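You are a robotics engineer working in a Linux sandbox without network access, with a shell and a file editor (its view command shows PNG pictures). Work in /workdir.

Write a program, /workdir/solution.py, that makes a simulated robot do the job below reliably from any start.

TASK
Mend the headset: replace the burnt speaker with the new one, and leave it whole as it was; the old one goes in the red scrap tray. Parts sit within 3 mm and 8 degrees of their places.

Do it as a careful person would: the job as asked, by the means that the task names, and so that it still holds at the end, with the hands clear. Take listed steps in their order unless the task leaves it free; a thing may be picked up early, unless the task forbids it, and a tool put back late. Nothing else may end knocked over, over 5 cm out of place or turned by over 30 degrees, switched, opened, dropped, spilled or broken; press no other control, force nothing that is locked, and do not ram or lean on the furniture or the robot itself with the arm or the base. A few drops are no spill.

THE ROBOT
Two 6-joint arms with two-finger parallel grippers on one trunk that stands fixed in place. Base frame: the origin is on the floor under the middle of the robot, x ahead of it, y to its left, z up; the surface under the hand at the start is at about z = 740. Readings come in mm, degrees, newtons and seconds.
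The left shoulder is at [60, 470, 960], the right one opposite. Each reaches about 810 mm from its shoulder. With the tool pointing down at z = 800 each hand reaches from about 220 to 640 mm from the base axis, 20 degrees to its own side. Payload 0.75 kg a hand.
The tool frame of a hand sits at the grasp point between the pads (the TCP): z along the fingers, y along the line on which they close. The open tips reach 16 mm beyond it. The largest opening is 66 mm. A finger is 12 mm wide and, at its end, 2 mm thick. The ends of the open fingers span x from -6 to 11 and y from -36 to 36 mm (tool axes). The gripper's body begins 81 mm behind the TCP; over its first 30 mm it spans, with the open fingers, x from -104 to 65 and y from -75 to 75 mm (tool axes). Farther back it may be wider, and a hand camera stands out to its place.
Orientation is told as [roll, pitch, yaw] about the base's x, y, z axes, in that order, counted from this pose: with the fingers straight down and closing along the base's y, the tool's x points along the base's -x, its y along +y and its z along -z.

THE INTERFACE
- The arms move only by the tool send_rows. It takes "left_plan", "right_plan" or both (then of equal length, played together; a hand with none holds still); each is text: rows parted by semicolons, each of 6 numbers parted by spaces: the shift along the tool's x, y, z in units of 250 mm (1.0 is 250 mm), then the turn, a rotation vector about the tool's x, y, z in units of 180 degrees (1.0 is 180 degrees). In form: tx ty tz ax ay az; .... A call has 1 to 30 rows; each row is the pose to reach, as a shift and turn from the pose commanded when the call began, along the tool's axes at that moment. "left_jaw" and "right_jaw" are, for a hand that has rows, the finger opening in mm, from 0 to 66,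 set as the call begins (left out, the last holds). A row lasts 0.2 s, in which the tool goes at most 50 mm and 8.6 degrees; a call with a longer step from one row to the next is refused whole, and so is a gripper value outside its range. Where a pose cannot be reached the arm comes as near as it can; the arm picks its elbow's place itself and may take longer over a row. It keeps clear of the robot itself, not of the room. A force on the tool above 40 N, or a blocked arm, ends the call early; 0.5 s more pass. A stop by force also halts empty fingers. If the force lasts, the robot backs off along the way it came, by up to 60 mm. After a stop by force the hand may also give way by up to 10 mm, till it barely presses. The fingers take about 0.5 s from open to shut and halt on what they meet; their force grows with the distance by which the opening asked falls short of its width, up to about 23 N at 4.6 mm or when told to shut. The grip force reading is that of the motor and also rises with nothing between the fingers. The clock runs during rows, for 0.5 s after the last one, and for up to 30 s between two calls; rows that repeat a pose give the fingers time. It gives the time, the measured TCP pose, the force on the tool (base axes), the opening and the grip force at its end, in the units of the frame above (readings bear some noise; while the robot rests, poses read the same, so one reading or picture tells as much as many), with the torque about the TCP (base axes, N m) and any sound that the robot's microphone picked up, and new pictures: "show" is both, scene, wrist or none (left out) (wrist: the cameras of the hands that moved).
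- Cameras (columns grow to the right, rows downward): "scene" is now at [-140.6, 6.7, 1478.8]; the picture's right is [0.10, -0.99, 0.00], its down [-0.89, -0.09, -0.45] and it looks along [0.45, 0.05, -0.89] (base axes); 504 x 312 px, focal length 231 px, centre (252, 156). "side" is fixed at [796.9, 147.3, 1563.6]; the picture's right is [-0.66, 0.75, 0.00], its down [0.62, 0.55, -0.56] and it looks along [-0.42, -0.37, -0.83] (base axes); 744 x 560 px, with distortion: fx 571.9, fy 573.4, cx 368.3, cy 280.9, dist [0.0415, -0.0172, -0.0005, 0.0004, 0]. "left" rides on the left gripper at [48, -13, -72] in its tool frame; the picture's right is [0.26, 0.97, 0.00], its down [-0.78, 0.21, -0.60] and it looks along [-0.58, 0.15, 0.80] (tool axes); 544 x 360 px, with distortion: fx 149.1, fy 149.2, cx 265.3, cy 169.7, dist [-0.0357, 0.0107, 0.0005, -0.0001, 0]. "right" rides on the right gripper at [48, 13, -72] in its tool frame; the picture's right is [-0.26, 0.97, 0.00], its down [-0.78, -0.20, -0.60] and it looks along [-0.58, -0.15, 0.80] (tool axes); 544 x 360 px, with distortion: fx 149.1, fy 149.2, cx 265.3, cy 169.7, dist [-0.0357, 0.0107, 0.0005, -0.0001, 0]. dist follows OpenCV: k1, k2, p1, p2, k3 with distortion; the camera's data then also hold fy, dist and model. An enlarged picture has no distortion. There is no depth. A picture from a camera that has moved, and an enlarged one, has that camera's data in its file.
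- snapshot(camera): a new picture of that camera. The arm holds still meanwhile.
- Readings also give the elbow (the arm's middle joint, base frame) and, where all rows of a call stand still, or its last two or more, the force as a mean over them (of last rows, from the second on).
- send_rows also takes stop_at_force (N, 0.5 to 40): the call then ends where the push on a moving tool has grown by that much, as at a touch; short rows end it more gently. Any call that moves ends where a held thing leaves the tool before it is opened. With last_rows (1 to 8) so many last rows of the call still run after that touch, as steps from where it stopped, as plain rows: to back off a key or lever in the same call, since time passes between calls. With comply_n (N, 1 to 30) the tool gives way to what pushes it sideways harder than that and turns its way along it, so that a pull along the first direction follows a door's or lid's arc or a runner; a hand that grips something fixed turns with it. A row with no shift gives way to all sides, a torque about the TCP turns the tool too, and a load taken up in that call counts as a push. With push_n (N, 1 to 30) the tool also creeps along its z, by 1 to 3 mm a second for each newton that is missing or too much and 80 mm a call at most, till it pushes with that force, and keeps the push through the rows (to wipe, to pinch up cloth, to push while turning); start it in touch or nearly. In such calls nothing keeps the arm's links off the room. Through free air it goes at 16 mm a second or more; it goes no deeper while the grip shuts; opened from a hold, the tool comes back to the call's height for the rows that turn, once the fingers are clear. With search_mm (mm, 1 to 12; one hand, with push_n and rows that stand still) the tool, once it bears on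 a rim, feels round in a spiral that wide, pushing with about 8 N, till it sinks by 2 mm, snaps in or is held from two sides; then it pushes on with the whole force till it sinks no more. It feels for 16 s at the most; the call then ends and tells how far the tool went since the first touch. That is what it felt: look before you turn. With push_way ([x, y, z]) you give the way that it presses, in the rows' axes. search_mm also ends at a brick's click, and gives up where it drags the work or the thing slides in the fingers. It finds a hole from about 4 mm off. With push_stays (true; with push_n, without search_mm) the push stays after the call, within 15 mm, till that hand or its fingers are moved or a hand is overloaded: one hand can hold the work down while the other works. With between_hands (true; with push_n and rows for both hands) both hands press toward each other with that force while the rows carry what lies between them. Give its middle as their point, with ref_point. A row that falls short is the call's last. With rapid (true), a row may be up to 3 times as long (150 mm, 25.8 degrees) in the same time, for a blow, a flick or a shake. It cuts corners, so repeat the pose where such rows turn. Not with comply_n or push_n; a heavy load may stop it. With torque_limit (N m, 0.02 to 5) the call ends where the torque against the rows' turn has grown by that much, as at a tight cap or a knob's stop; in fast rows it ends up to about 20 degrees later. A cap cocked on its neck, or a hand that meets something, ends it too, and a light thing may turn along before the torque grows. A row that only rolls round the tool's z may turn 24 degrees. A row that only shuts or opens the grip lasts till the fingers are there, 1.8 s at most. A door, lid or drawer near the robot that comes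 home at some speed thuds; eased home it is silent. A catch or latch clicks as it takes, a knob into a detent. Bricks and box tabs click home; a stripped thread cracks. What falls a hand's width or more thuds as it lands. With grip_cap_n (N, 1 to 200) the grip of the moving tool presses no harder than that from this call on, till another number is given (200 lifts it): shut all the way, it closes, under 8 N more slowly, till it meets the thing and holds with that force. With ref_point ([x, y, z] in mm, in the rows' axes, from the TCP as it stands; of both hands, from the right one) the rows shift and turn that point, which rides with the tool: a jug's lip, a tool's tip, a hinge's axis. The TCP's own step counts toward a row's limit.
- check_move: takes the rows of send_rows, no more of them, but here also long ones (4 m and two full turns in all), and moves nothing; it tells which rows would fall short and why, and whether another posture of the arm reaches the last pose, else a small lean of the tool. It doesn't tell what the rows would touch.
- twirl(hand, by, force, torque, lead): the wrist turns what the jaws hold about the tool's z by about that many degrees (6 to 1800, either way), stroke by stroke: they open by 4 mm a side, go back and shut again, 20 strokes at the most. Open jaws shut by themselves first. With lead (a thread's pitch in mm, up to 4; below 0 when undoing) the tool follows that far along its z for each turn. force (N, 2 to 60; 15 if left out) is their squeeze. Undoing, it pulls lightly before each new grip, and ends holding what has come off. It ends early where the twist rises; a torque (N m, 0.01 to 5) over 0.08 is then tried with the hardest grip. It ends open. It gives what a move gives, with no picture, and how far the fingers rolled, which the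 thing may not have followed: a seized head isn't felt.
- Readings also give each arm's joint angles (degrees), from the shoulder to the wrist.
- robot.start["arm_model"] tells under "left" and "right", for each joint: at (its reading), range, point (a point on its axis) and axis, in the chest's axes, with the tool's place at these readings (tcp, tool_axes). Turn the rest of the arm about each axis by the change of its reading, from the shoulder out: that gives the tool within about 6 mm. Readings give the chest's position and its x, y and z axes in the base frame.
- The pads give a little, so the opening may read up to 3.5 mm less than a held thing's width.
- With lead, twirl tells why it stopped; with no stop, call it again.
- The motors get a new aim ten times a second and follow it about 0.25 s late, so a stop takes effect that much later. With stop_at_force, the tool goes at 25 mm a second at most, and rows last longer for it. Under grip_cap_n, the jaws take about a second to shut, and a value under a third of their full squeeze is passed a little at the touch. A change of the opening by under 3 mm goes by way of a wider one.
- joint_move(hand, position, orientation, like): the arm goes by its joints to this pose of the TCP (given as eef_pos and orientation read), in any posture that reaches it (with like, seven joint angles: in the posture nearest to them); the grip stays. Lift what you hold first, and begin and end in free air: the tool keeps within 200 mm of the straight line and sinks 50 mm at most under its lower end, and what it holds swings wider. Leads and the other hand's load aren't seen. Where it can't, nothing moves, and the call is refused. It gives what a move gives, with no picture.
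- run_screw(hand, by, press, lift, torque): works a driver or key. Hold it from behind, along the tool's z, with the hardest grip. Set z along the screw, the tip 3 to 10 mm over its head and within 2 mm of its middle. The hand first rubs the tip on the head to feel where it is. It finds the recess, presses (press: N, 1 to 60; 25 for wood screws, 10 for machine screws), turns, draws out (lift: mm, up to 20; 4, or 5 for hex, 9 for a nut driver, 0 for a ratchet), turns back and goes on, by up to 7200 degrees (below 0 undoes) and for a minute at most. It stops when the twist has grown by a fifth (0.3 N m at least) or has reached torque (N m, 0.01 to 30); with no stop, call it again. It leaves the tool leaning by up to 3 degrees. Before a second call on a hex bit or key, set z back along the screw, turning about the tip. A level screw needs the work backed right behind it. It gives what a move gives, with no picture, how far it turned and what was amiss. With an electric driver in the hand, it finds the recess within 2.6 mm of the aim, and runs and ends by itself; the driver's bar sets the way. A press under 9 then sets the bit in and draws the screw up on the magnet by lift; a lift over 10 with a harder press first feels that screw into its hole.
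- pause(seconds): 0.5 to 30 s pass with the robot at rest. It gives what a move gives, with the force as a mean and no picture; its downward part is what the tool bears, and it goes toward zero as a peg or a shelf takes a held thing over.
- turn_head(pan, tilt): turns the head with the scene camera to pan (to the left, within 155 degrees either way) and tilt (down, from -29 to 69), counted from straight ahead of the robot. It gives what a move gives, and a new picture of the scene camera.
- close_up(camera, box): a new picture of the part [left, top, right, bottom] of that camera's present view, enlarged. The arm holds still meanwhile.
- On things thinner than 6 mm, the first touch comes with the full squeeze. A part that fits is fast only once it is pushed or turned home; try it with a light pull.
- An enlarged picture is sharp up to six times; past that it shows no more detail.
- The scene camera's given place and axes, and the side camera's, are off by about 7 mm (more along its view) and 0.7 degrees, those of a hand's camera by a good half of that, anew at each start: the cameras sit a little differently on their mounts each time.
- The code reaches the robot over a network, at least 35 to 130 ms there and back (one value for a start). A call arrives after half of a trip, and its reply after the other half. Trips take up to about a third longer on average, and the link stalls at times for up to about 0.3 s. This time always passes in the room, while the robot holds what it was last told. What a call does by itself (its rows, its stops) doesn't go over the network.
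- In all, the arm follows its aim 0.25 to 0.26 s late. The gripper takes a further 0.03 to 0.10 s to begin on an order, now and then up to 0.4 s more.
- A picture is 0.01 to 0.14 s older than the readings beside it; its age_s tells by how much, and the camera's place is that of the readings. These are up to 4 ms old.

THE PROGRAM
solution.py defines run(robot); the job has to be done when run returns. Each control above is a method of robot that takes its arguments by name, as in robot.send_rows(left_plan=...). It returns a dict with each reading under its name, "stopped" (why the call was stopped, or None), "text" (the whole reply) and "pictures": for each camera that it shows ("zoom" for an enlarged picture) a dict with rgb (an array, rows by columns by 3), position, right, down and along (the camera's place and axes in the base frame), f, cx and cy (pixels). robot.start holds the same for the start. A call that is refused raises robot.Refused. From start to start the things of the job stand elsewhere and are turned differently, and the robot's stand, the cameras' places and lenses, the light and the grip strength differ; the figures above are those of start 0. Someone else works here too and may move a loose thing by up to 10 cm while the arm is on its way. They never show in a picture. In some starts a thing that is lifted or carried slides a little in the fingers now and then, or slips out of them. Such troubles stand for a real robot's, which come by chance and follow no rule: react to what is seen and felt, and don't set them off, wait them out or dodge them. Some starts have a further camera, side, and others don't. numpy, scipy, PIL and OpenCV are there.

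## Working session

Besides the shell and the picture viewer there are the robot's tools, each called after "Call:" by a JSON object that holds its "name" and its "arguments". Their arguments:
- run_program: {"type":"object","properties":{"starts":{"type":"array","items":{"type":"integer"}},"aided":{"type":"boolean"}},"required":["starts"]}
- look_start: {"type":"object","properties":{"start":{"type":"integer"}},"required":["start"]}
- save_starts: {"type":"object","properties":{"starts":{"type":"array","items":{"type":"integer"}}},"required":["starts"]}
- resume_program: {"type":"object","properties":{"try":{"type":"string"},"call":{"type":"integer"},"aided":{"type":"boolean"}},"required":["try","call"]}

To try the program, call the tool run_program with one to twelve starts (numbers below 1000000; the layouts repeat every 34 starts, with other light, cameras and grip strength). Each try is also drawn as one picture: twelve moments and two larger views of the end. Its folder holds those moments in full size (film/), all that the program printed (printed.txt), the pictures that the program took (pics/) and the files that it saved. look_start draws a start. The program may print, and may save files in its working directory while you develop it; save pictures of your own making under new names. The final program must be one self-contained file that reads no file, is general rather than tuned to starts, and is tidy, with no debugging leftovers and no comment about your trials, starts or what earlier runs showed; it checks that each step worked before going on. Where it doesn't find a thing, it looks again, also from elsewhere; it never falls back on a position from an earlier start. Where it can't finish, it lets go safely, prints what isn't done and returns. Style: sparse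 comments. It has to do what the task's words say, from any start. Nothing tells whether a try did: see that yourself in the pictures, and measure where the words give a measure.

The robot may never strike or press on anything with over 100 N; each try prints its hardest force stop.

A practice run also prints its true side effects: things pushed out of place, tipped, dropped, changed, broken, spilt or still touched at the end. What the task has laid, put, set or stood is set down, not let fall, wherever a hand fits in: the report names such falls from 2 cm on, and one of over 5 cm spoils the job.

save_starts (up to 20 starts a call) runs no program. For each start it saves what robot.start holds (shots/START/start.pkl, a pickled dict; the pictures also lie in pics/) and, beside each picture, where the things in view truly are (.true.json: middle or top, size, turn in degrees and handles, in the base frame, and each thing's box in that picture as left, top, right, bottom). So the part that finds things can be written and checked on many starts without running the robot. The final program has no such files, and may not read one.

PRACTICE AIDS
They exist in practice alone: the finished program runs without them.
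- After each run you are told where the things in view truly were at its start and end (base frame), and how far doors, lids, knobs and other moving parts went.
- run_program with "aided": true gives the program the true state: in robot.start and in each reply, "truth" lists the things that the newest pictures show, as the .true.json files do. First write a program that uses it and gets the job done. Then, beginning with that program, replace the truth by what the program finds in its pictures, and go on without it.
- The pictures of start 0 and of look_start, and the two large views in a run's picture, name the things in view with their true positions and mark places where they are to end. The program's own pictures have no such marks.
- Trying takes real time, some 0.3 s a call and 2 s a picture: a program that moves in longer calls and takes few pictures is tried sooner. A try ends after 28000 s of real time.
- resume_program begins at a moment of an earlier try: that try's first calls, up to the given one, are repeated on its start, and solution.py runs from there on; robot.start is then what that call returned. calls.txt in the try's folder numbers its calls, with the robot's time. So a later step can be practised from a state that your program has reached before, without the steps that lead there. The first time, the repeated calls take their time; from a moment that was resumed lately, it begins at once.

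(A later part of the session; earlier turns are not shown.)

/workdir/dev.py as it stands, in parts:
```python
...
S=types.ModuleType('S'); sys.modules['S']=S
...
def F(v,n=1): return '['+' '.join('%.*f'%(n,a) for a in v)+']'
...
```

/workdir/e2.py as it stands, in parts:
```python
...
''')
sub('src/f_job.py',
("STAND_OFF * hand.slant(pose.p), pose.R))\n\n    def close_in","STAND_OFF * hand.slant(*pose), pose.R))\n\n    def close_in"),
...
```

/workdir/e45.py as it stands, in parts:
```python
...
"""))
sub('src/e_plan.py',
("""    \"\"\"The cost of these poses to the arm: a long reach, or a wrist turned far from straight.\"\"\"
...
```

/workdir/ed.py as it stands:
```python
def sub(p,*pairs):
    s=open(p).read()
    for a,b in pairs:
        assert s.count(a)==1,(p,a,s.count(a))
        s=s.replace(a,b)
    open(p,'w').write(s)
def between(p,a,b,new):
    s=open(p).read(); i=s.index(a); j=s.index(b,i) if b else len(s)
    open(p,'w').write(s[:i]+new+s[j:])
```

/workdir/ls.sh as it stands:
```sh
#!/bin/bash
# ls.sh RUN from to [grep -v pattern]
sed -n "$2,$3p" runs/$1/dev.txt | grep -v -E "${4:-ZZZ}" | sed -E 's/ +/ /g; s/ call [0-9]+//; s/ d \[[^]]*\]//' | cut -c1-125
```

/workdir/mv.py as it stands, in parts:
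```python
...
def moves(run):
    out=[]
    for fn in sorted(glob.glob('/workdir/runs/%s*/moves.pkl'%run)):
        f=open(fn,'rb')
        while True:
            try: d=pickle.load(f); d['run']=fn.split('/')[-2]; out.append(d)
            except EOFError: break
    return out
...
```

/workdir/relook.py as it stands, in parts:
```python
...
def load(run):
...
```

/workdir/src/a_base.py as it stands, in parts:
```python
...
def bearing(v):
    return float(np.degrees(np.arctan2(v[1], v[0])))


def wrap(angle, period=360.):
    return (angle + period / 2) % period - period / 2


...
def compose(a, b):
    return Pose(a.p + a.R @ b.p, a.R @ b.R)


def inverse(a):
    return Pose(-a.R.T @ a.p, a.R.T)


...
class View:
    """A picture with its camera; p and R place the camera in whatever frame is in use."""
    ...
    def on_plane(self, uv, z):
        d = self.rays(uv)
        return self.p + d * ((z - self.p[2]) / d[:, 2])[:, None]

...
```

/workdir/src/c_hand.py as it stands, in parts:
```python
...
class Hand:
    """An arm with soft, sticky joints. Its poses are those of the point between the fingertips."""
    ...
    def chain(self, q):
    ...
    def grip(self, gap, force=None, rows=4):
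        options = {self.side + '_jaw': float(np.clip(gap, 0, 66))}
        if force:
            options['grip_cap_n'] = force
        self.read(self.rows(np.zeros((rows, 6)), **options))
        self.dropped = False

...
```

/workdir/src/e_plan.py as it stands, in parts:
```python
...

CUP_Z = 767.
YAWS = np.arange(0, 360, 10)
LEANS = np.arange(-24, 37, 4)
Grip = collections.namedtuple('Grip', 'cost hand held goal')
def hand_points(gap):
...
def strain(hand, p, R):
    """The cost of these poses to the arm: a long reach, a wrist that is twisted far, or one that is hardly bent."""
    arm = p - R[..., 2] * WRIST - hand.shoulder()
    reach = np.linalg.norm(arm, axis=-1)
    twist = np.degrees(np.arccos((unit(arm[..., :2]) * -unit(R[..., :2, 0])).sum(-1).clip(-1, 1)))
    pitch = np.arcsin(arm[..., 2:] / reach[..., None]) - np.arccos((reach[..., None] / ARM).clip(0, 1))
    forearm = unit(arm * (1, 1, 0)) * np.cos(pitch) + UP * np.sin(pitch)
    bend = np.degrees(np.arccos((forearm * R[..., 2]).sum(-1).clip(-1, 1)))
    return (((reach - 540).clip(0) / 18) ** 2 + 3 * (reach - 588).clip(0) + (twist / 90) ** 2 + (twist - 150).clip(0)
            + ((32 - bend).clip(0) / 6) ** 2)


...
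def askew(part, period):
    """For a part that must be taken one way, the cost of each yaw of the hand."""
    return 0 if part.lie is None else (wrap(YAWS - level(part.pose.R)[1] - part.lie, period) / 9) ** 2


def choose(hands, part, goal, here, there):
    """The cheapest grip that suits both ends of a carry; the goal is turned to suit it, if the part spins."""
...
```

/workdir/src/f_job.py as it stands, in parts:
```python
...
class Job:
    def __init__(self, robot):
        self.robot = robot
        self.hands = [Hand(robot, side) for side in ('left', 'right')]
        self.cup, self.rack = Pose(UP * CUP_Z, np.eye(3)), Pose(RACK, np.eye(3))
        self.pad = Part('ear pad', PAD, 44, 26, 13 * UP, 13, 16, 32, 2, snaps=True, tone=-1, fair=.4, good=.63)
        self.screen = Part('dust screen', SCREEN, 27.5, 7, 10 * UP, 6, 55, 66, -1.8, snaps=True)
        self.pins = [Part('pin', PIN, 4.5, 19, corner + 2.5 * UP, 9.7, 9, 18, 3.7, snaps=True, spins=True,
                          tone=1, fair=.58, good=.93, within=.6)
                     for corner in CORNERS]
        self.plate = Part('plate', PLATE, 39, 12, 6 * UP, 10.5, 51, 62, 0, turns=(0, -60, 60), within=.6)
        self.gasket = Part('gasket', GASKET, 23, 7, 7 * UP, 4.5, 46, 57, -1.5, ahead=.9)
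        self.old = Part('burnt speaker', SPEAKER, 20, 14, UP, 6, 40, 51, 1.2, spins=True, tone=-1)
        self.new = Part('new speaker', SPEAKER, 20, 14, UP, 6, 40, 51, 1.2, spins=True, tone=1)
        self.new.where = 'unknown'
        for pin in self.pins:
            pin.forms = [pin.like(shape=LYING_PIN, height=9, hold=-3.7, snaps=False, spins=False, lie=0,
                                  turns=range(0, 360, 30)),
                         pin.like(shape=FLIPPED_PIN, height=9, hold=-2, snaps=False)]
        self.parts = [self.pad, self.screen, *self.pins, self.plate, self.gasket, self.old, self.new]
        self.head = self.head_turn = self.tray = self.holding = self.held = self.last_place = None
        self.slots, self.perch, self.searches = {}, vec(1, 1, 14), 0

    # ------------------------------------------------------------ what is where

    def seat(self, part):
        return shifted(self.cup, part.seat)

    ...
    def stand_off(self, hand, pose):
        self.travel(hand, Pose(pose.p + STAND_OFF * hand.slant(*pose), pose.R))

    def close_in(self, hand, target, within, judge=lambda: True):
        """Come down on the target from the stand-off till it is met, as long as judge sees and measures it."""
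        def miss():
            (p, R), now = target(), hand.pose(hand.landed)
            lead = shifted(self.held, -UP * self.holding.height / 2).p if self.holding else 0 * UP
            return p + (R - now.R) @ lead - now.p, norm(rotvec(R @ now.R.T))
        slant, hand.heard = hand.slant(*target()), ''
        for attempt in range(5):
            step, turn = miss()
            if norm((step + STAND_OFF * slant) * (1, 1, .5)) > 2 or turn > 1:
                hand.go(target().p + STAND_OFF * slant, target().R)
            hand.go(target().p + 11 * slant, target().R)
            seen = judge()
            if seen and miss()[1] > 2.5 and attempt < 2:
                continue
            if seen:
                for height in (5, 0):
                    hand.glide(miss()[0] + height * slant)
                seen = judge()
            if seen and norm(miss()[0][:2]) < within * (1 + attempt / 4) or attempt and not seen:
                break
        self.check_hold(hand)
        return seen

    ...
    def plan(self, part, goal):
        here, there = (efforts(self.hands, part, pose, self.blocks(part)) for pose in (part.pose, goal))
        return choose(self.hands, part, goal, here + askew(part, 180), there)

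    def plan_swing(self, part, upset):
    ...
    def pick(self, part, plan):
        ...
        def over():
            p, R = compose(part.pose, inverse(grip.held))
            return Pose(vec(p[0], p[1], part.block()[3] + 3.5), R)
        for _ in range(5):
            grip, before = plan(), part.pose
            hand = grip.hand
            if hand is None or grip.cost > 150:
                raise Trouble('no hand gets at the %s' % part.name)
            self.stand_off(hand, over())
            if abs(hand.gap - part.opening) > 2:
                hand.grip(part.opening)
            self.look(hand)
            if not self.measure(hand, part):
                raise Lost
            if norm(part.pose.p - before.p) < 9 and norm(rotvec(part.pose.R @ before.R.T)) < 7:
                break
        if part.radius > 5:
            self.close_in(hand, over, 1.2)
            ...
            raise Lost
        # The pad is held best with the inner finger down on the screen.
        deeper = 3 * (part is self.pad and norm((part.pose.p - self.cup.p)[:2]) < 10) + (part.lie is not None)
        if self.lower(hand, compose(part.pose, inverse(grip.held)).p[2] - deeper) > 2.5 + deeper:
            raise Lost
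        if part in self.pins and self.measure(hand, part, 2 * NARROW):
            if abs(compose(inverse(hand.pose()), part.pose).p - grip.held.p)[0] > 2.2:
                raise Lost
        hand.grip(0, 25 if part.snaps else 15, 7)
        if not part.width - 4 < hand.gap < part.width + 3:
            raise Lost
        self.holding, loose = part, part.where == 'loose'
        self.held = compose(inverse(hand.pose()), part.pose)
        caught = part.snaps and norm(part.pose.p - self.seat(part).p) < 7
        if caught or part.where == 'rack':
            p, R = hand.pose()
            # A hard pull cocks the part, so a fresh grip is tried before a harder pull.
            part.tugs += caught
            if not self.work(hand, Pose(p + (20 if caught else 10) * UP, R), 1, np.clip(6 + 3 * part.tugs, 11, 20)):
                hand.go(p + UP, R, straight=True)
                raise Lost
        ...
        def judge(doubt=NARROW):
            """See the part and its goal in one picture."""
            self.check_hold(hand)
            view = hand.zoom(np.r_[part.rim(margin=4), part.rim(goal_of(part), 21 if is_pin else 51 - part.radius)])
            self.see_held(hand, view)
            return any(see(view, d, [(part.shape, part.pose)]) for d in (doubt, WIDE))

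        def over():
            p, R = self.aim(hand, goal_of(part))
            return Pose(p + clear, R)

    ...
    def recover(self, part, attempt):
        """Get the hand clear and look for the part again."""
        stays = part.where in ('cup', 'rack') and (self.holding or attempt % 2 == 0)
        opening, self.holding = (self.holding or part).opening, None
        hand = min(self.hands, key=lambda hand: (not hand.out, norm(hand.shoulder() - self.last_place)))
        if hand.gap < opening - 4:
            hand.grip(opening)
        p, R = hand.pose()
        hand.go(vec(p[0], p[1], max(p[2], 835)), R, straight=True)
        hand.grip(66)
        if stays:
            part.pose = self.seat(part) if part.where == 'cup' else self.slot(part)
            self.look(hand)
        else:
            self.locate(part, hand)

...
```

View /workdir/pics/m1.png

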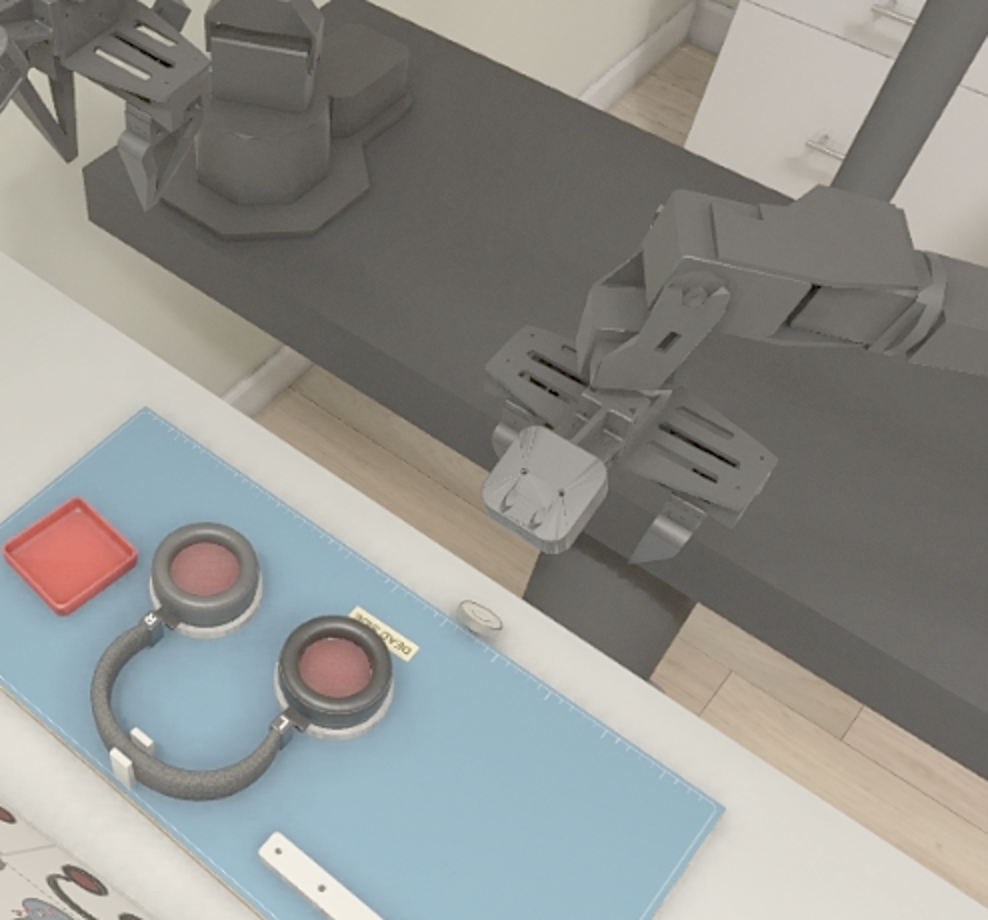

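```bash
cd /workdir && cat > t_beam.py <<'E'
from dev import *
st=pickle.load(open('shots/0/start.pkl','rb'))
v=S.View(st['pictures']['side'])
for z in (820,833,845):
  print(z, v.on_plane(np.array([(83,170),(988,714),(350,0),(790,200),(230,238),(365,180)])/2+(250,0),z).round().tolist())
# collision poses
import re
for run in ('051_start159','051_start162','051_start168','051_start136'):
  M=[]
  with open('runs/%s/moves.pkl'%run,'rb') as f:
    while True:
      try: M.append(pickle.load(f))
      except EOFError: break
  T=[float(l.split()[0]) for l in open('runs/%s/dev.txt'%run) if "robot's body" in l]
  Rf=[float(l.split()[0]) for l in open('runs/%s/dev.txt'%run) if "REFUSED" in l]
  class Rb: start=st
  h=S.Hand(Rb,'left'); hr=S.Hand(Rb,'right')
  def show(tag,m,q):
    H=h if m['side']=='left' else hr
    p,R,_=H.chain(q); print(run,tag,m['t'],'tcp',F(p,0),'yaw %.0f lean %.0f'%(S.bearing(-R[:,0]),np.degrees(np.arcsin(-R[2,0]))),'brk',F(p+R@[-104,0,-81],0),F(p+R@[-104,0,-111],0))
  k=0
  for m in M:
    if any(abs(m['t']-t)<.06 for t in T) and k<2: show('blocked',m,m['q']); k+=1
  k=0
  for m in M:
    if any(abs(m['t0']-t)<.06 for t in Rf) and k<40:
       if k%5==0: show('refused',m,m['c']); show('   got',m,m['q'])
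       k+=1
E
python3 t_beam.py
```

```text
820 [[167.0, -617.0, 820.0], [165.0, 301.0, 820.0], [-250.0, -604.0, 820.0], [-258.0, -61.0, 820.0], [144.0, -439.0, 820.0], [-10.0, -394.0, 820.0]]
833 [[178.0, -604.0, 833.0], [177.0, 298.0, 833.0], [-232.0, -590.0, 833.0], [-239.0, -57.0, 833.0], [155.0, -428.0, 833.0], [4.0, -384.0, 833.0]]
845 [[188.0, -592.0, 845.0], [187.0, 296.0, 845.0], [-215.0, -578.0, 845.0], [-222.0, -54.0, 845.0], [166.0, -419.0, 845.0], [17.0, -376.0, 845.0]]
051_start159 blocked 417.1 tcp [299 55 809] yaw -172 lean -31 brk [169 40 826] [154 39 851]
051_start159 blocked 417.9 tcp [300 55 809] yaw -172 lean -31 brk [170 40 826] [154 39 851]
051_start159 refused 416.4 tcp [299 56 809] yaw -172 lean -31 brk [169 41 824] [153 40 850]
051_start159    got 416.4 tcp [299 55 808] yaw -171 lean -30 brk [169 40 826] [154 39 852]
051_start159 refused 510.5 tcp [296 56 799] yaw -173 lean -27 brk [167 43 824] [153 42 850]
051_start159    got 510.5 tcp [298 57 801] yaw -173 lean -27 brk [170 43 825] [156 42 852]
051_start159 refused 542.9 tcp [295 56 799] yaw -172 lean -27 brk [167 42 824] [153 41 850]
051_start159    got 542.9 tcp [297 57 800] yaw -172 lean -27 brk [168 42 826] [155 42 852]
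051_start159 refused 574.8 tcp [296 56 799] yaw -173 lean -27 brk [167 42 823] [153 41 850]
051_start159    got 574.8 tcp [298 56 801] yaw -173 lean -27 brk [170 42 825] [156 41 852]
051_start159 refused 607.7 tcp [295 56 799] yaw -173 lean -27 brk [167 42 823] [153 41 850]
051_start159    got 607.7 tcp [298 56 801] yaw -172 lean -27 brk [169 42 825] [156 41 852]
051_start159 refused 640.3 tcp [295 56 799] yaw -173 lean -27 brk [167 43 823] [153 42 850]
051_start159    got 640.3 tcp [298 57 801] yaw -172 lean -27 brk [169 42 825] [156 41 852]
051_start159 refused 672.3 tcp [295 56 798] yaw -172 lean -27 brk [167 42 823] [153 41 850]
051_start159    got 672.3 tcp [297 56 800] yaw -172 lean -27 brk [169 41 825] [155 40 852]
051_start159 refused 704.8 tcp [295 56 798] yaw -173 lean -27 brk [166 42 823] [153 41 850]
051_start159    got 704.8 tcp [298 57 800] yaw -172 lean -27 brk [169 42 825] [155 41 852]
051_start162 blocked 505.1 tcp [297 -26 802] yaw -175 lean -29 brk [168 -36 824] [153 -37 850]
051_start162 blocked 506.0 tcp [297 -26 804] yaw -175 lean -29 brk [168 -36 825] [153 -37 851]
051_start162 refused 504.3 tcp [295 -25 801] yaw -175 lean -29 brk [165 -36 821] [151 -37 848]
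051_start162    got 504.3 tcp [297 -25 802] yaw -175 lean -29 brk [168 -36 823] [153 -37 850]
051_start162 refused 614.8 tcp [295 -25 801] yaw -175 lean -29 brk [166 -36 821] [151 -37 847]
051_start162    got 614.8 tcp [298 -25 804] yaw -174 lean -29 brk [168 -37 824] [153 -38 850]
051_start162 refused 964.6 tcp [296 -26 801] yaw -163 lean -28 brk [169 -53 822] [154 -54 849]
051_start162    got 964.6 tcp [298 -25 804] yaw -163 lean -28 brk [171 -53 826] [157 -54 852]
051_start168 refused 458.8 tcp [284 -130 779] yaw -179 lean -19 brk [159 -132 822] [150 -133 851]
051_start168    got 458.8 tcp [282 -131 779] yaw -179 lean -19 brk [158 -133 822] [148 -134 851]
051_start168 refused 500.8 tcp [284 -129 776] yaw -179 lean -19 brk [160 -132 819] [150 -132 847]
051_start168    got 500.8 tcp [283 -131 778] yaw -179 lean -19 brk [159 -134 822] [149 -134 850]
051_start168 refused 562.1 tcp [284 -130 779] yaw 170 lean -18 brk [160 -117 823] [150 -119 851]
051_start168    got 562.1 tcp [283 -131 780] yaw 170 lean -18 brk [159 -118 824] [149 -120 852]
051_start168 refused 603.3 tcp [282 -133 776] yaw -179 lean -19 brk [158 -135 819] [148 -136 847]
051_start168    got 603.3 tcp [282 -131 779] yaw -179 lean -19 brk [158 -133 822] [148 -133 851]
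051_start168 refused 662.7 tcp [284 -129 779] yaw -179 lean -19 brk [160 -132 822] [150 -133 850]
051_start168    got 662.7 tcp [283 -131 779] yaw -179 lean -19 brk [159 -133 822] [149 -133 851]
051_start168 refused 704.8 tcp [282 -133 776] yaw -179 lean -19 brk [158 -136 819] [148 -136 848]
051_start168    got 704.8 tcp [283 -131 779] yaw -179 lean -19 brk [159 -133 822] [149 -133 851]
051_start168 refused 747.2 tcp [282 -134 774] yaw -179 lean -19 brk [157 -136 817] [148 -137 845]
051_start168    got 747.2 tcp [283 -131 778] yaw -179 lean -19 brk [159 -134 822] [149 -134 850]
051_start136 refused 481.9 tcp [278 -18 797] yaw 175 lean -27 brk [148 -14 822] [135 -16 849]
051_start136    got 481.9 tcp [276 -18 798] yaw 175 lean -27 brk [147 -15 824] [133 -16 851]
051_start136 refused 487.1 tcp [280 -27 774] yaw 175 lean -27 brk [151 -24 799] [137 -25 826]
051_start136    got 487.1 tcp [276 -18 797] yaw 175 lean -27 brk [147 -14 823] [133 -15 850]
051_start136 refused 493.5 tcp [279 -23 786] yaw 175 lean -27 brk [149 -20 811] [136 -22 838]
051_start136    got 493.5 tcp [276 -16 798] yaw 175 lean -27 brk [147 -14 824] [133 -15 851]
051_start136 refused 498.8 tcp [282 -26 769] yaw 175 lean -27 brk [153 -23 794] [139 -25 821]
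051_start136    got 498.8 tcp [276 -19 797] yaw 176 lean -26 brk [147 -15 823] [133 -17 849]
```

```bash
cd /workdir && python3 - <<'E'
from ed import *
sub('src/e_plan.py',
("""CUP_Z = 767.
""","""CUP_Z = 767.
BEAM_X, BEAM_Z = 177., 833.
"""),
('''    """The cost of these poses to the arm: a long reach, a wrist that is twisted far, or one that is hardly bent."""
''','''    """The cost of these poses to the arm: a long reach, a wrist twisted far or hardly bent, the robot's beam near."""
    body = (p[..., None, :] + hand_points(0)[:10] @ np.swapaxes(R, -1, -2)) @ hand.board.R.T + hand.board.p
    clear = np.maximum(body[..., 0] - BEAM_X, body[..., 2] - BEAM_Z).min(-1)
'''),
("""            + ((32 - bend).clip(0) / 6) ** 2)""","""            + ((32 - bend).clip(0) / 6) ** 2 + ((30 - clear).clip(0) / 6) ** 2)"""))
sub('src/f_job.py',
("""        self.slots, self.perch, self.searches = {}, vec(1, 1, 14), 0
""","""        self.slots, self.perch, self.searches = {}, vec(1, 1, 14), 0
        self.approach, self.misses = None, []
"""),
("""        return choose(self.hands, part, goal, here + askew(part, 180), there)
""","""        for hand, yaw in self.misses[1:]:
            here[self.hands.index(hand)] += 3 * np.exp(-(wrap(YAWS - yaw) / 30) ** 2)
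        return choose(self.hands, part, goal, here + askew(part, 180), there)
"""),
("""            self.stand_off(hand, over())
            if abs(hand.gap""","""            self.approach = hand, bearing(-over().R[:, 0])
            self.stand_off(hand, over())
            if abs(hand.gap"""),
("""        self.holding, loose = part, part.where == 'loose'
""","""        self.approach, self.misses = None, []
        self.holding, loose = part, part.where == 'loose'
"""),
("""        stays = part.where in ('cup', 'rack') and (self.holding or attempt % 2 == 0)
""","""        stays = part.where in ('cup', 'rack') and (self.holding or attempt % 2 == 0)
        self.misses += [self.approach] * bool(self.approach)
"""),
("""            hand.go(target().p + 11 * slant, target().R)
            seen = judge()
""","""            hand.go(target().p + 11 * slant, target().R)
            if hand.reply['stopped'] and not self.holding:
                raise Lost
            seen = judge()
"""))
E
cat > t_plan.py <<'E'
from dev import *
import json
for k in range(34):
    st=pickle.load(open('shots/%d/start.pkl'%k,'rb'))
    T={}
    for f in glob.glob('shots/%d/pics/*.true.json'%k):
        d=json.load(open(f)); d=d if isinstance(d,list) else d.get('things',d)
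        for t in d:
            if 'centre' in t: T[t['name']]=t
    if 'new speaker' not in T: print(k,'unseen'); continue
    pads=T['black ear pad']; C=np.array(pads['centre'])*[1,1,0]; n=T['new speaker']
    if n.get('tilt',0)<5 and n['centre'][2]>755: continue
    class Rb: start=st
    j=S.Job(Rb)
    for h in j.hands: h.board=S.Pose(C,np.eye(3))
    for p in j.parts: p.where='unknown'
    P=np.array(n['centre'])-C; out=abs(P[:2]-S.BOARD_MIDDLE[:2])-S.BOARD_SIZE/2; a=out.argmax()
    ax=np.cross(S.UP,np.eye(3)[a]*np.sign(P[a]-S.BOARD_MIDDLE[a]))
    j.new.pose=S.Pose(P,S.rot(ax*n.get('tilt',0))); j.new.where='loose'
    s=''
    for i in range(4):
        g=j.plan(j.new,j.seat(j.new)); p,R=S.compose(j.new.pose,S.inverse(g.held))
        s+=' | %s %.1f yaw %.0f lean %.0f'%(g.hand.side[0],g.cost,S.bearing(-R[:,0]),np.degrees(np.arcsin(-R[2,0])))
        j.misses+=[(g.hand,S.bearing(-R[:,0]))]*(1+(i==0))
    print(k,n['centre'],n.get('tilt'),s)
E
python3 t_plan.py
```

```text
0 [298.0, -28.0, 753.0] 37  | r 230.2 yaw -0 lean 21 | r 233.2 yaw -0 lean 21 | r 236.2 yaw -0 lean 21 | r 239.2 yaw -0 lean 21
1 [307.0, -356.0, 753.0] 39  | r 228.8 yaw -90 lean -27 | r 229.7 yaw 90 lean 31 | r 231.8 yaw -90 lean -27 | r 232.7 yaw 90 lean 31
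5 [393.0, -309.0, 749.0] 15  | r 228.8 yaw 79 lean 31 | r 230.0 yaw -80 lean 1 | r 231.1 yaw 112 lean 30 | r 231.5 yaw 57 lean 29
7 [373.0, -309.0, 749.0] 15  | r 228.8 yaw 79 lean 31 | r 230.0 yaw -80 lean 1 | r 231.1 yaw 112 lean 30 | r 231.7 yaw 57 lean 29
12 [281.0, -114.0, 747.0] 0  | r 229.0 yaw 140 lean 16 | r 230.9 yaw 180 lean 16 | r 231.2 yaw -0 lean 12 | r 232.5 yaw 140 lean 16
13 [286.0, -243.0, 747.0] 0  | r 229.7 yaw 150 lean 16 | r 231.4 yaw -30 lean 12 | r 231.9 yaw -170 lean 16 | r 232.9 yaw -0 lean 12
16 [339.0, -308.0, 752.0] 35  | r 230.2 yaw -90 lean -19 | r 233.2 yaw -90 lean -19 | r 233.9 yaw 90 lean 15 | r 236.2 yaw -90 lean -19
23 [300.0, 47.0, 754.0] 43  | l 232.2 yaw -0 lean 23 | r 233.7 yaw -0 lean 23 | l 235.2 yaw -0 lean 23 | r 236.7 yaw -0 lean 23
26 [299.0, -30.0, 754.0] 40  | l 232.1 yaw -0 lean 24 | r 233.4 yaw -0 lean 20 | l 235.1 yaw -0 lean 24 | r 236.4 yaw -0 lean 20
27 [281.0, -236.0, 747.0] 0  | r 229.3 yaw 140 lean 16 | r 231.3 yaw 180 lean 16 | r 232.8 yaw 140 lean 16 | r 233.0 yaw -0 lean -20
32 [297.0, -135.0, 753.0] 36  | r 233.3 yaw -0 lean 16 | r 236.3 yaw -0 lean 16 | r 239.3 yaw -0 lean 16 | r 239.3 yaw 180 lean -0
```

```bash
cd /workdir && ./ls.sh 051_start136 1389 1475 "zoom|fit CUP|fit HELD" 
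```

```text
 762.8 === CARRY pin
 762.8 PICK ['pin']
 762.8 plan left cost 2.0 yaw -50 lean 24 off [-0.1 -0.0 3.7] goal [-22.5 23.5 773.3]
 764.4 r go [-25.3 -22.2 850.0] miss [1.3 0.4 2.7] 
 766.4 r go [-137.9 -356.1 930.0] miss [1.1 -0.0 4.9] 
 768.6 l go [63.8 230.9 860.0] miss [-0.5 -1.3 1.6] 
 768.6 look #170 0.99 jump [1.6 2.2 0.7]
 770.5 l go [138.2 177.9 797.7] miss [0.6 -0.4 2.3] 
 771.8 grip 18 -> 17.9
 771.8 look #171 0.86 jump [-0.1 -0.6 -1.1]
 771.8 fit RACK_TOP [134.4 117.7 764.3] t[-0.0 -0.1] y0.1 q0.82
 771.8 hole filled True
 771.8 measure True [134.3 177.7 764.3] t[-0.0 -0.1] y0.1 TRUE [134 177 762] t0 y-83.0
 771.8 CLOSE_IN
 773.2 l go [139.6 180.1 797.3] miss [0.3 0.2 1.5] 
 774.0 l go [137.2 179.0 788.3] miss [1.2 0.2 2.8] 
 774.0 fit RACK_TOP [134.6 117.9 764.4] t[-0.0 -0.1] y0.1 q0.82
 774.0 hole filled True
 774.0 measure True [134.4 177.9 764.4] t[-0.0 -0.1] y0.1 TRUE [134 177 762] t0 y-83.0
 775.2 l glide [-2.3 -0.4 -8.7] miss [0.6 0.3 0.4] at [136.3 178.8 782.7] 
 776.0 l glide [-1.9 -0.9 -5.4] miss [-0.2 -0.5 -0.3] at [134.3 177.4 777.0] 
 776.0 fit RACK_TOP [134.5 117.8 764.5] t[0.0 -0.0] y0.1 q0.93
 776.0 hole filled True
 776.0 measure True [134.4 177.8 764.5] t[0.0 -0.0] y0.1 TRUE [134 177 762] t0 y-83.0
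 777.2 l glide [0.0 -0.0 -3.0] miss [-0.0 0.1 -0.9] at [134.2 177.7 773.2] 
 778.0 l glide [0.0 -0.0 -2.5] miss [-0.2 -0.2 0.4] at [134.0 177.5 771.1] 
 778.8 l glide [0.0 -0.0 -3.0] miss [0.0 0.1 0.4] at [134.0 177.6 768.5] 
 778.8 lowered, short 0.4
 778.8 fit RACK_TOP [134.4 118.0 764.5] t[0.1 -0.0] y0.1 q0.94
 778.8 hole filled True
 778.8 measure True [134.2 178.0 764.6] t[0.1 -0.0] y0.1 TRUE [134 177 762] t0 y-83.0
 780.3 !! stopped in row 3 (left hand): the force on the tool passed its limit at 40 N (the readings are from after the stop)
 780.3 grip 0 -> 8.7
 780.3 work 1 11
 781.1 l go [132.9 174.1 770.0] miss [0.2 -1.2 0.1] f-1.0 F[13 -12 -9]
 782.1 !! stopped (left hand): the held thing left the tool; the commanded pose is now the measured one 
 782.1 l go [132.9 174.1 771.9] miss [2.4 -2.2 4.0] f-0.9 F[0 0 1]
 782.1 raised Lost a part is not in the fingers, or not where it was thought to be
 782.1 raised Lost a part is not in the fingers, or not where it was thought to be
 783.7 grip 18 -> 17.9
 785.4 l go [134.9 171.7 835.0] miss [0.3 -0.7 1.8] 
 787.0 grip 66 -> 65.7
 787.0 look #176 0.80 jump [1.9 0.0 3.2]
 787.0 PICK ['pin']
 787.0 plan left cost 2.0 yaw -50 lean 24 off [-0.0 -0.0 3.7] goal [-22.5 23.5 773.3]
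 788.5 l go [139.5 180.3 797.6] miss [0.0 1.3 0.4] 
 791.1 grip 18 -> 17.8
 791.1 look #177 0.82 jump [1.7 -2.5 -2.6]
 791.1 fit RACK_TOP [133.7 118.0 765.1] t[0.0 -0.1] y0.3 q0.71
 791.1 hole filled True
 791.1 measure True [133.5 178.0 765.1] t[0.0 -0.1] y0.3 TRUE [127 178 762] t1 y-97.0
 791.1 CLOSE_IN
 792.8 l go [138.8 180.3 798.1] miss [1.2 -1.0 1.4] 
 793.6 l go [136.4 179.3 789.1] miss [0.5 0.1 2.1] 
 793.6 fit RACK_TOP [133.7 117.9 765.1] t[0.0 -0.2] y0.3 q0.64
 793.6 hole filled True
 793.6 measure True [133.4 177.9 765.1] t[0.0 -0.2] y0.3 TRUE [127 178 762] t1 y-97.0
 794.9 l glide [-2.1 -0.9 -7.0] miss [0.4 -0.1 0.6] at [135.1 178.4 783.7] 
 795.7 l glide [-1.7 -0.5 -5.6] miss [0.0 0.4 0.4] at [133.4 178.3 778.6] 
 795.7 fit RACK_TOP [133.3 117.9 765.1] t[0.0 -0.3] y0.2 q0.63
 795.7 hole filled True
 795.7 measure True [133.1 177.9 765.1] t[0.0 -0.3] y0.2 TRUE [127 178 762] t1 y-97.0
 796.8 l glide [0.0 -0.0 -3.3] miss [0.1 0.3 0.0] at [133.4 178.4 775.5] 
 797.6 l glide [0.0 -0.0 -3.3] miss [-0.0 -0.1 -1.0] at [133.4 178.3 771.1] 
 798.4 l glide [0.0 -0.0 -2.4] miss [-0.2 -0.1 0.2] at [133.2 178.2 768.9] 
 798.4 lowered, short 0.2
 798.4 fit RACK_TOP [131.0 117.0 764.6] t[0.1 -0.5] y0.7 q0.49
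 798.4 measure False [133.1 177.9 765.1] t[0.0 -0.3] y0.2 TRUE [127 178 762] t1 y-97.0
 801.5 !! stopped in row 7 (left hand): the force on the tool passed its limit at 40 N (the readings are from after the stop)
 801.5 grip 0 -> 7.7
 801.5 work 1 11
 802.3 l go [132.8 176.8 769.5] miss [-0.1 0.1 -1.4] f-1.0 F[4 -2 -3]
 803.1 l go [132.8 176.8 769.9] miss [0.9 -0.2 1.4] f-2.4 F[2 -1 -4]
 803.9 l go [132.8 176.8 773.1] miss [0.8 -0.0 -1.1] f-1.0 F[4 -3 -4]
 804.7 l go [132.8 176.8 773.8] miss [0.7 -0.6 0.9] f-2.1 F[1 0 -4]
 805.5 l go [132.8 176.8 776.5] miss [1.9 -0.6 3.4] f-1.2 F[1 -1 -2]
 806.3 l go [132.8 176.8 779.9] miss [0.2 0.3 -0.6] f0.0 
 806.3 work -> True
 807.9 l go [133.0 177.1 784.3] miss [-0.8 0.0 -1.0] 
```

```bash
cd /workdir && cat sh2.py; sed -n 1395,1475p runs/051_start136/dev.txt | grep zoom; grep -c "passed its limit" runs/05*/dev.txt | grep -v ":0"; grep -h -B1 -A1 "passed its limit" runs/05[01]*/dev.txt | grep -A1 "passed" | grep -v "^--" | grep -v passed | sed -E 's/^ *[0-9.]+ +//' | cut -c1-12 | sort | uniq -c
```

```text
from dev import *
cols=int(sys.argv[1]); w=int(sys.argv[2]); ims=[];tags=[]
for a in sys.argv[3:]:
    r,ks=a.split(':'); ks=[int(k) for k in ks.split(',')]
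    for v in views(r,lambda d:d['k'] in ks):
        ims.append(255*(v['view'].rgb.clip(0,255)/255)**.8); tags.append(f"{r}:{v['k']} {v['tag']}")
sheet(ims,cols,w,tags=tags)
 771.8   zoom #172 call 904
 774.0    zoom #173 call 907
 776.0    zoom #174 call 910
 778.8   zoom #175 call 914
 791.1   zoom #178 call 926
 793.6    zoom #179 call 929
 795.7    zoom #180 call 932
 798.4   zoom #181 call 936
runs/050_start136/dev.txt:1
runs/050_start142/dev.txt:1
runs/050_start150/dev.txt:17
runs/051_start136/dev.txt:2
      2 grip 0 -> 7.
      1 grip 0 -> 8.
      1 l glide [-16
      1 l glide [-17
      1 l glide [-19
      2 l glide [-23
      1 l glide [-25
      7 l glide [-4.
      3 l glide [-5.
      1 l glide [0.0
      1 r go [49.4 4
```

```bash
cd /workdir && python3 sh2.py 2 544 051_start136:174,175,180,181; grep -n -B6 -A3 "passed its" runs/050_start136/dev.txt | cut -c1-150; python3 - <<'E'
import pickle,numpy as np
np.set_printoptions(precision=1,suppress=True,linewidth=200)
M=[]
with open('/workdir/runs/051_start136/moves.pkl','rb') as f:
    while True:
        try: M.append(pickle.load(f))
        except EOFError: break
for m in M:
    if 772<m['t']<783 or 792<m['t']<804: print(m['t'],m['q'],m['q']-m['c'],m['F'])
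E
```

```text
1339- 730.4   grip 0 -> 7.4
1340- 732.0   r go [132.1 94.2 772.2] miss [-0.8 -0.2 -3.7]  
1341- 732.8   r go [132.1 94.2 777.2] miss [-2.1 -1.4 -7.7]  
1342- 733.6   r go [132.1 94.2 783.2] miss [-2.8 -2.0 -13.7]  
1343- 733.6  INSERT
1344- 735.2   r go [129.4 92.2 810.3] miss [-4.6 -3.9 -39.5]  
1345: 736.4   !! stopped (right hand): the force on the tool passed its limit at 40 N (the readings are from after the stop); the commanded pose is no
1346- 736.4   r go [49.4 46.7 810.3] miss [63.1 32.9 -34.2]  
1347- 736.4   raised Lost 
1348- 737.9  grip 18 -> 18.1
773.2 [ 34.6  48.8  64.1   8.2  43.8 -22. ] [ 0.2  0.4  0.8 -0.4  0.1  0.3] [-4.3, 2.8, 1.3]
774.0 [ 34.8  49.1  65.3   8.4  41.8 -22.1] [-0.1  0.2  0.5 -0.3 -0.2  0.3] [0.6, -1.0, 1.8]
775.2 [ 35.   49.6  66.1   8.4  40.5 -22. ] [-0.1  0.2  0.4 -0.4 -0.2  0.4] [0.0, -1.9, 0.7]
776.0 [ 35.2  50.   66.5   8.6  39.7 -22.1] [-0.1  0.3  0.3 -0.3 -0.1  0.2] [0.9, -0.7, 0.4]
777.2 [ 35.2  50.3  66.6   8.7  39.3 -22.3] [-0.1  0.3  0.4 -0.1 -0.2  0.1] [1.1, -0.4, 1.5]
778.0 [ 35.2  50.5  66.7   8.7  39.  -22.1] [-0.1  0.3  0.4 -0.2 -0.2  0.4] [0.8, -1.0, 1.2]
778.8 [ 35.2  50.8  66.7   8.8  38.7 -22.2] [-0.1  0.2  0.4 -0.2 -0.2  0.4] [0.6, -0.4, 1.0]
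781.1 [ 35.6  50.8  66.6   8.9  38.2 -21.4] [ 0.1  2.5  0.6 -0.2 -0.2  0.3] [12.9, -11.6, -8.6]
782.1 [ 35.6  50.2  66.7   8.9  38.  -21.4] [ 0.2  2.2  0.7 -0.3 -0.7  0.4] [0.4, 0.0, 1.0]
792.8 [ 34.6  48.2  65.    8.3  44.  -21.2] [-0.   2.4 -0.1  0.1 -0.1 -0.2] [4.5, -3.3, -1.5]
793.6 [ 34.8  48.6  65.9   8.3  43.  -21.1] [-0.1  0.4 -0.1 -0.2  0.6  0. ] [0.5, 0.2, 1.7]
794.9 [ 35.1  49.1  66.6   8.3  41.7 -21.1] [-0.1  0.4 -0.1 -0.2  0.4 -0.1] [0.7, -1.1, 0.3]
795.7 [ 35.2  49.4  67.2   8.4  40.8 -21.1] [-0.2  0.3  0.  -0.2  0.4 -0.1] [0.2, 0.6, 0.9]
796.8 [ 35.1  49.7  67.2   8.5  40.5 -21.2] [-0.2  0.3 -0.  -0.1  0.5 -0.1] [-0.1, -0.7, 0.7]
797.6 [ 35.2  50.2  67.1   8.4  40.2 -21. ] [-0.2  0.5 -0.1 -0.3  0.5  0.3] [0.9, 0.1, 2.1]
798.4 [ 35.2  50.4  67.1   8.6  40.  -21.1] [-0.2  0.5 -0.1 -0.1  0.6  0.1] [0.7, -0.1, 1.3]
802.3 [ 35.2  50.4  67.3   9.3  39.6 -21.7] [-0.   2.6  0.5 -0.   0.2 -0.2] [3.7, -1.9, -3.0]
803.1 [ 35.2  50.1  67.3   9.2  39.5 -21.6] [-0.   2.6  0.6 -0.1  0.4 -0.1] [2.5, -1.4, -3.6]
803.9 [ 35.1  50.   67.4   9.2  39.6 -21.6] [-0.1  2.6  0.6  0.  -0.2 -0.3] [3.7, -2.8, -3.6]
```

View /workdir/pics/m1.png

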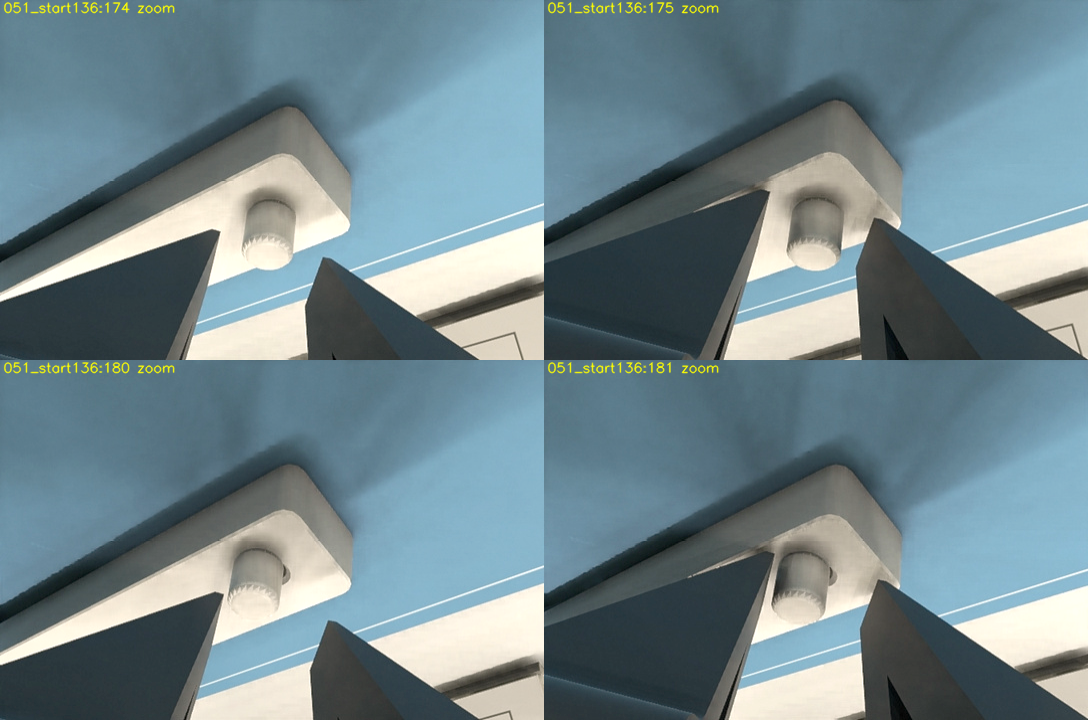

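```bash
cd /workdir && python3 - <<'E'
from ed import *
sub('src/f_job.py',
("""        hand.grip(0, 25 if part.snaps else 15, 7)
""","""        # Shut gently at first, so that the hand centres itself on a part that cannot give way.
        for force in (6, 25) if part.snaps else (15,):
            hand.grip(0, force, 3 if force > 20 else 7)
"""))
E
./ls.sh 051_start136 1672 1765 "zoom|fit C|fit SCREEN|look" 
```

```text
 901.4 held [-1.3 -0.0 -2.6] up 6 [-2.1 5.2 811.4] t[2.8 0.6] y-0.7 TRUE [-5 9 811] t2 y-89.0
 901.4 fit PLATE [0.0 -0.8 777.0] t[0.7 -0.5] y-1.0 q0.86
 901.4 CLOSE_IN
 902.8 r go [-1.5 4.2 807.3] miss [-0.6 -0.2 -0.1] 
 903.6 r go [-1.0 1.5 798.3] miss [-0.2 0.6 0.1] 
 903.6 held [-1.1 0.1 -2.7] up 6 [-1.1 2.6 800.6] t[0.8 -0.7] y-0.7 TRUE [-4 6 800] t0 y-89.0
 903.6 fit PLATE [-0.1 -1.0 777.1] t[0.7 -0.5] y-1.0 q0.84
 904.9 r glide [0.7 -2.1 -5.5] miss [0.3 -0.3 0.9] at [-0.2 -0.6 793.3] 
 905.7 r glide [0.0 -1.2 -5.9] miss [0.2 -0.1 0.0] at [0.0 -1.9 787.4] 
 905.7 held [-1.1 -0.0 -2.9] up 6 [0.5 -1.1 790.6] t[0.3 -0.5] y-0.6 TRUE [-3 3 790] t0 y-89.0
 905.7 fit PLATE [0.1 -1.1 776.9] t[0.7 -0.5] y-1.0 q0.83
 906.9 r glide [0.0 0.0 -2.8] miss [-0.2 -0.2 -0.5] at [0.1 -2.1 784.3] 
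 907.7 r glide [0.0 0.0 -2.6] miss [-0.0 -0.1 0.1] at [0.1 -2.2 781.8] 
 908.5 r glide [0.0 0.0 -2.7] miss [-0.0 0.1 -0.0] at [0.1 -2.1 779.1] 
 909.3 r glide [0.0 0.0 -2.7] miss [-0.0 -0.1 0.8] at [0.1 -2.1 777.2] 
 909.3 lowered, short 0.8
 909.3 held [-0.9 0.0 -3.3] up 6 [0.3 -1.1 780.5] t[0.5 -0.4] y-0.6 TRUE [-2 3 779] t1 y-89.0
 909.3 fit PLATE [0.3 -0.9 776.7] t[0.2 -0.4] y-1.0 q0.98
 909.3 work -1 12
 910.5 r go [0.3 -1.9 775.4] miss [-0.5 0.0 1.0] f1.0 F[-3 -3 4]
 911.3 r go [0.3 -1.9 774.5] miss [-0.3 0.2 1.7] f2.0 F[-6 -5 7]
 912.1 r go [0.3 -1.9 774.4] miss [-0.1 0.4 1.7] f3.7 F[-2 -2 12]
 912.9 r go [0.3 -1.9 774.3] miss [-0.2 0.5 1.6] f5.4 F[-1 -1 15]
 913.7 r go [0.3 -1.9 774.1] miss [-0.2 0.4 1.8] f7.0 F[-3 -2 13]
 914.5 r go [0.3 -1.9 774.1] miss [-0.1 0.5 1.7] f8.8 F[-2 -2 17]
 915.3 r go [0.3 -1.9 774.0] miss [-0.2 0.6 1.4] f10.5 F[-2 -1 16]
 916.1 r go [0.3 -1.9 773.6] miss [-0.2 0.5 1.5] f11.9 F[-1 -0 16]
 916.9 r go [0.3 -1.9 775.1] miss [-0.5 0.5 0.4] f0.0 
 916.9 work -> False
 918.3 grip 63 -> 62.9
 919.9 r go [1.1 -1.6 780.5] miss [0.4 -0.1 0.8] 
 920.7 r go [1.1 -1.6 794.8] miss [0.7 -0.3 -0.0] 
 920.7 PRESS ['dust screen']
 921.5 r go [1.7 -2.0 799.5] miss [0.0 0.2 -0.4] 
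 922.4 r go [0.3 9.1 813.7] miss [-1.0 -0.3 -0.4] 
 924.7 grip 30 -> 30.0
 924.7 CLOSE_IN
 925.6 r go [1.0 6.5 804.7] miss [0.3 0.4 0.0] 
 926.4 r glide [0.2 -2.1 -6.0] miss [-0.7 0.0 0.1] at [0.6 4.8 798.9] 
 927.1 r glide [1.1 -1.5 -5.1] miss [0.3 0.2 0.1] at [2.1 3.6 793.8] 
 928.0 r glide [0.0 0.0 -3.0] miss [0.4 -0.4 0.3] at [2.5 3.2 791.1] 
 928.8 r glide [0.0 0.0 -3.2] miss [-0.1 -0.2 -0.5] at [2.4 3.0 787.4] 
 929.5 r glide [0.0 0.0 -2.7] miss [-0.1 -0.0 -0.0] at [2.3 3.0 784.7] 
 929.5 lowered, short -0.0
 929.5 work -1 24
 930.3 r go [1.7 3.3 782.9] miss [0.6 -0.2 1.5] f1.0 F[0 -1 8]
 931.1 r go [1.7 3.3 782.6] miss [0.6 -0.3 1.7] f2.5 F[-0 -2 11]
 931.9 r go [1.7 3.3 782.5] miss [0.6 -0.3 1.7] f4.2 F[-1 1 13]
 932.7 r go [1.7 3.3 782.4] miss [0.5 -0.3 1.8] f5.9 F[-2 -3 12]
 933.5 r go [1.7 3.3 782.4] miss [0.6 -0.2 1.8] f7.7 F[-1 -1 13]
 934.3 r go [1.7 3.3 782.4] miss [0.6 -0.2 1.6] f9.5 F[1 1 16]
 935.0 r go [1.7 3.3 782.2] miss [0.4 -0.3 1.8] f11.1 F[1 0 17]
 935.8 r go [1.7 3.3 782.2] miss [0.4 -0.4 1.7] f12.9 F[0 -1 17]
 936.6 r go [1.7 3.3 782.1] miss [0.5 -0.3 1.8] f14.6 F[1 0 20]
 937.4 r go [1.7 3.3 782.1] miss [0.6 -0.3 1.7] f16.4 F[3 1 23]
 938.1 r go [1.7 3.3 782.0] miss [0.5 -0.3 1.7] f18.1 F[1 2 24]
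 938.9 r go [1.7 3.3 781.9] miss [0.3 -0.3 1.8] f19.8 F[3 2 24]
 939.7 r go [1.7 3.3 781.9] miss [0.5 -0.3 1.9] f21.6 F[3 3 25]
 940.5 r go [1.7 3.3 782.0] miss [0.6 -0.5 1.7] f23.5 F[2 2 28]
 941.4 r go [1.7 3.3 783.7] miss [0.3 -0.8 1.2] f0.0 
 941.4 work -> False
 943.0 r go [2.0 2.5 790.9] miss [0.2 0.4 -0.4] 
 943.8 r go [2.0 2.5 802.9] miss [1.0 1.2 1.2] 
 945.4 grip 66 -> 66.2
 945.4 fit PLATE [-0.3 -0.6 777.0] t[-0.6 -0.5] y-1.0 q0.99
 945.4 SEATED True [-0.3 -0.6 781.0] t[-0.6 -0.5] y-1.0 TRUE [-3 3 779] t1 y-90.0 cup [-0.2 -0.7 771.0] t[-0.6 -0.5] y-1.0 pe
 945.4 === CARRY ear pad
 945.4 PICK ['ear pad']
 945.4 plan right cost 1.7 yaw 40 lean 11 off [23.2 -27.6 2.8] goal [-0.3 -0.5 784.0]
 947.3 r go [-40.5 88.7 802.6] miss [-2.6 0.6 -0.6] 
 949.5 grip 32 -> 31.9
 949.5 match PAD [-59.8 110.3 765.4] t[-0.4 -0.3] y-0.0 q0.62
 949.5 measure True [-59.8 110.3 765.4] t[-0.4 -0.3] y-0.0 TRUE [-63 112 764] t0 y-90.0
 949.5 CLOSE_IN
 951.0 r go [-39.1 88.0 802.3] miss [-0.5 0.1 -1.5] 
 951.8 r go [-38.0 85.7 793.3] miss [0.0 -0.2 -0.6] 
 952.6 r glide [0.7 -1.4 -5.4] miss [-0.4 -0.4 0.7] at [-37.7 83.7 788.0] 
 953.4 r glide [1.0 -1.0 -5.7] miss [-0.4 -0.1 -0.5] at [-37.1 82.7 781.8] 
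 954.2 r glide [0.0 0.0 -3.3] miss [0.2 -0.7 -1.3] at [-36.9 82.0 777.1] 
 955.0 r glide [0.0 0.0 -2.9] miss [-0.1 -0.6 0.3] at [-37.1 81.4 774.6] 
 955.8 r glide [0.0 0.0 -3.1] miss [0.2 0.4 0.0] at [-36.9 81.9 771.5] 
 956.6 r glide [0.0 0.0 -3.1] miss [-0.1 -0.3 -0.1] at [-37.0 81.5 768.4] 
```

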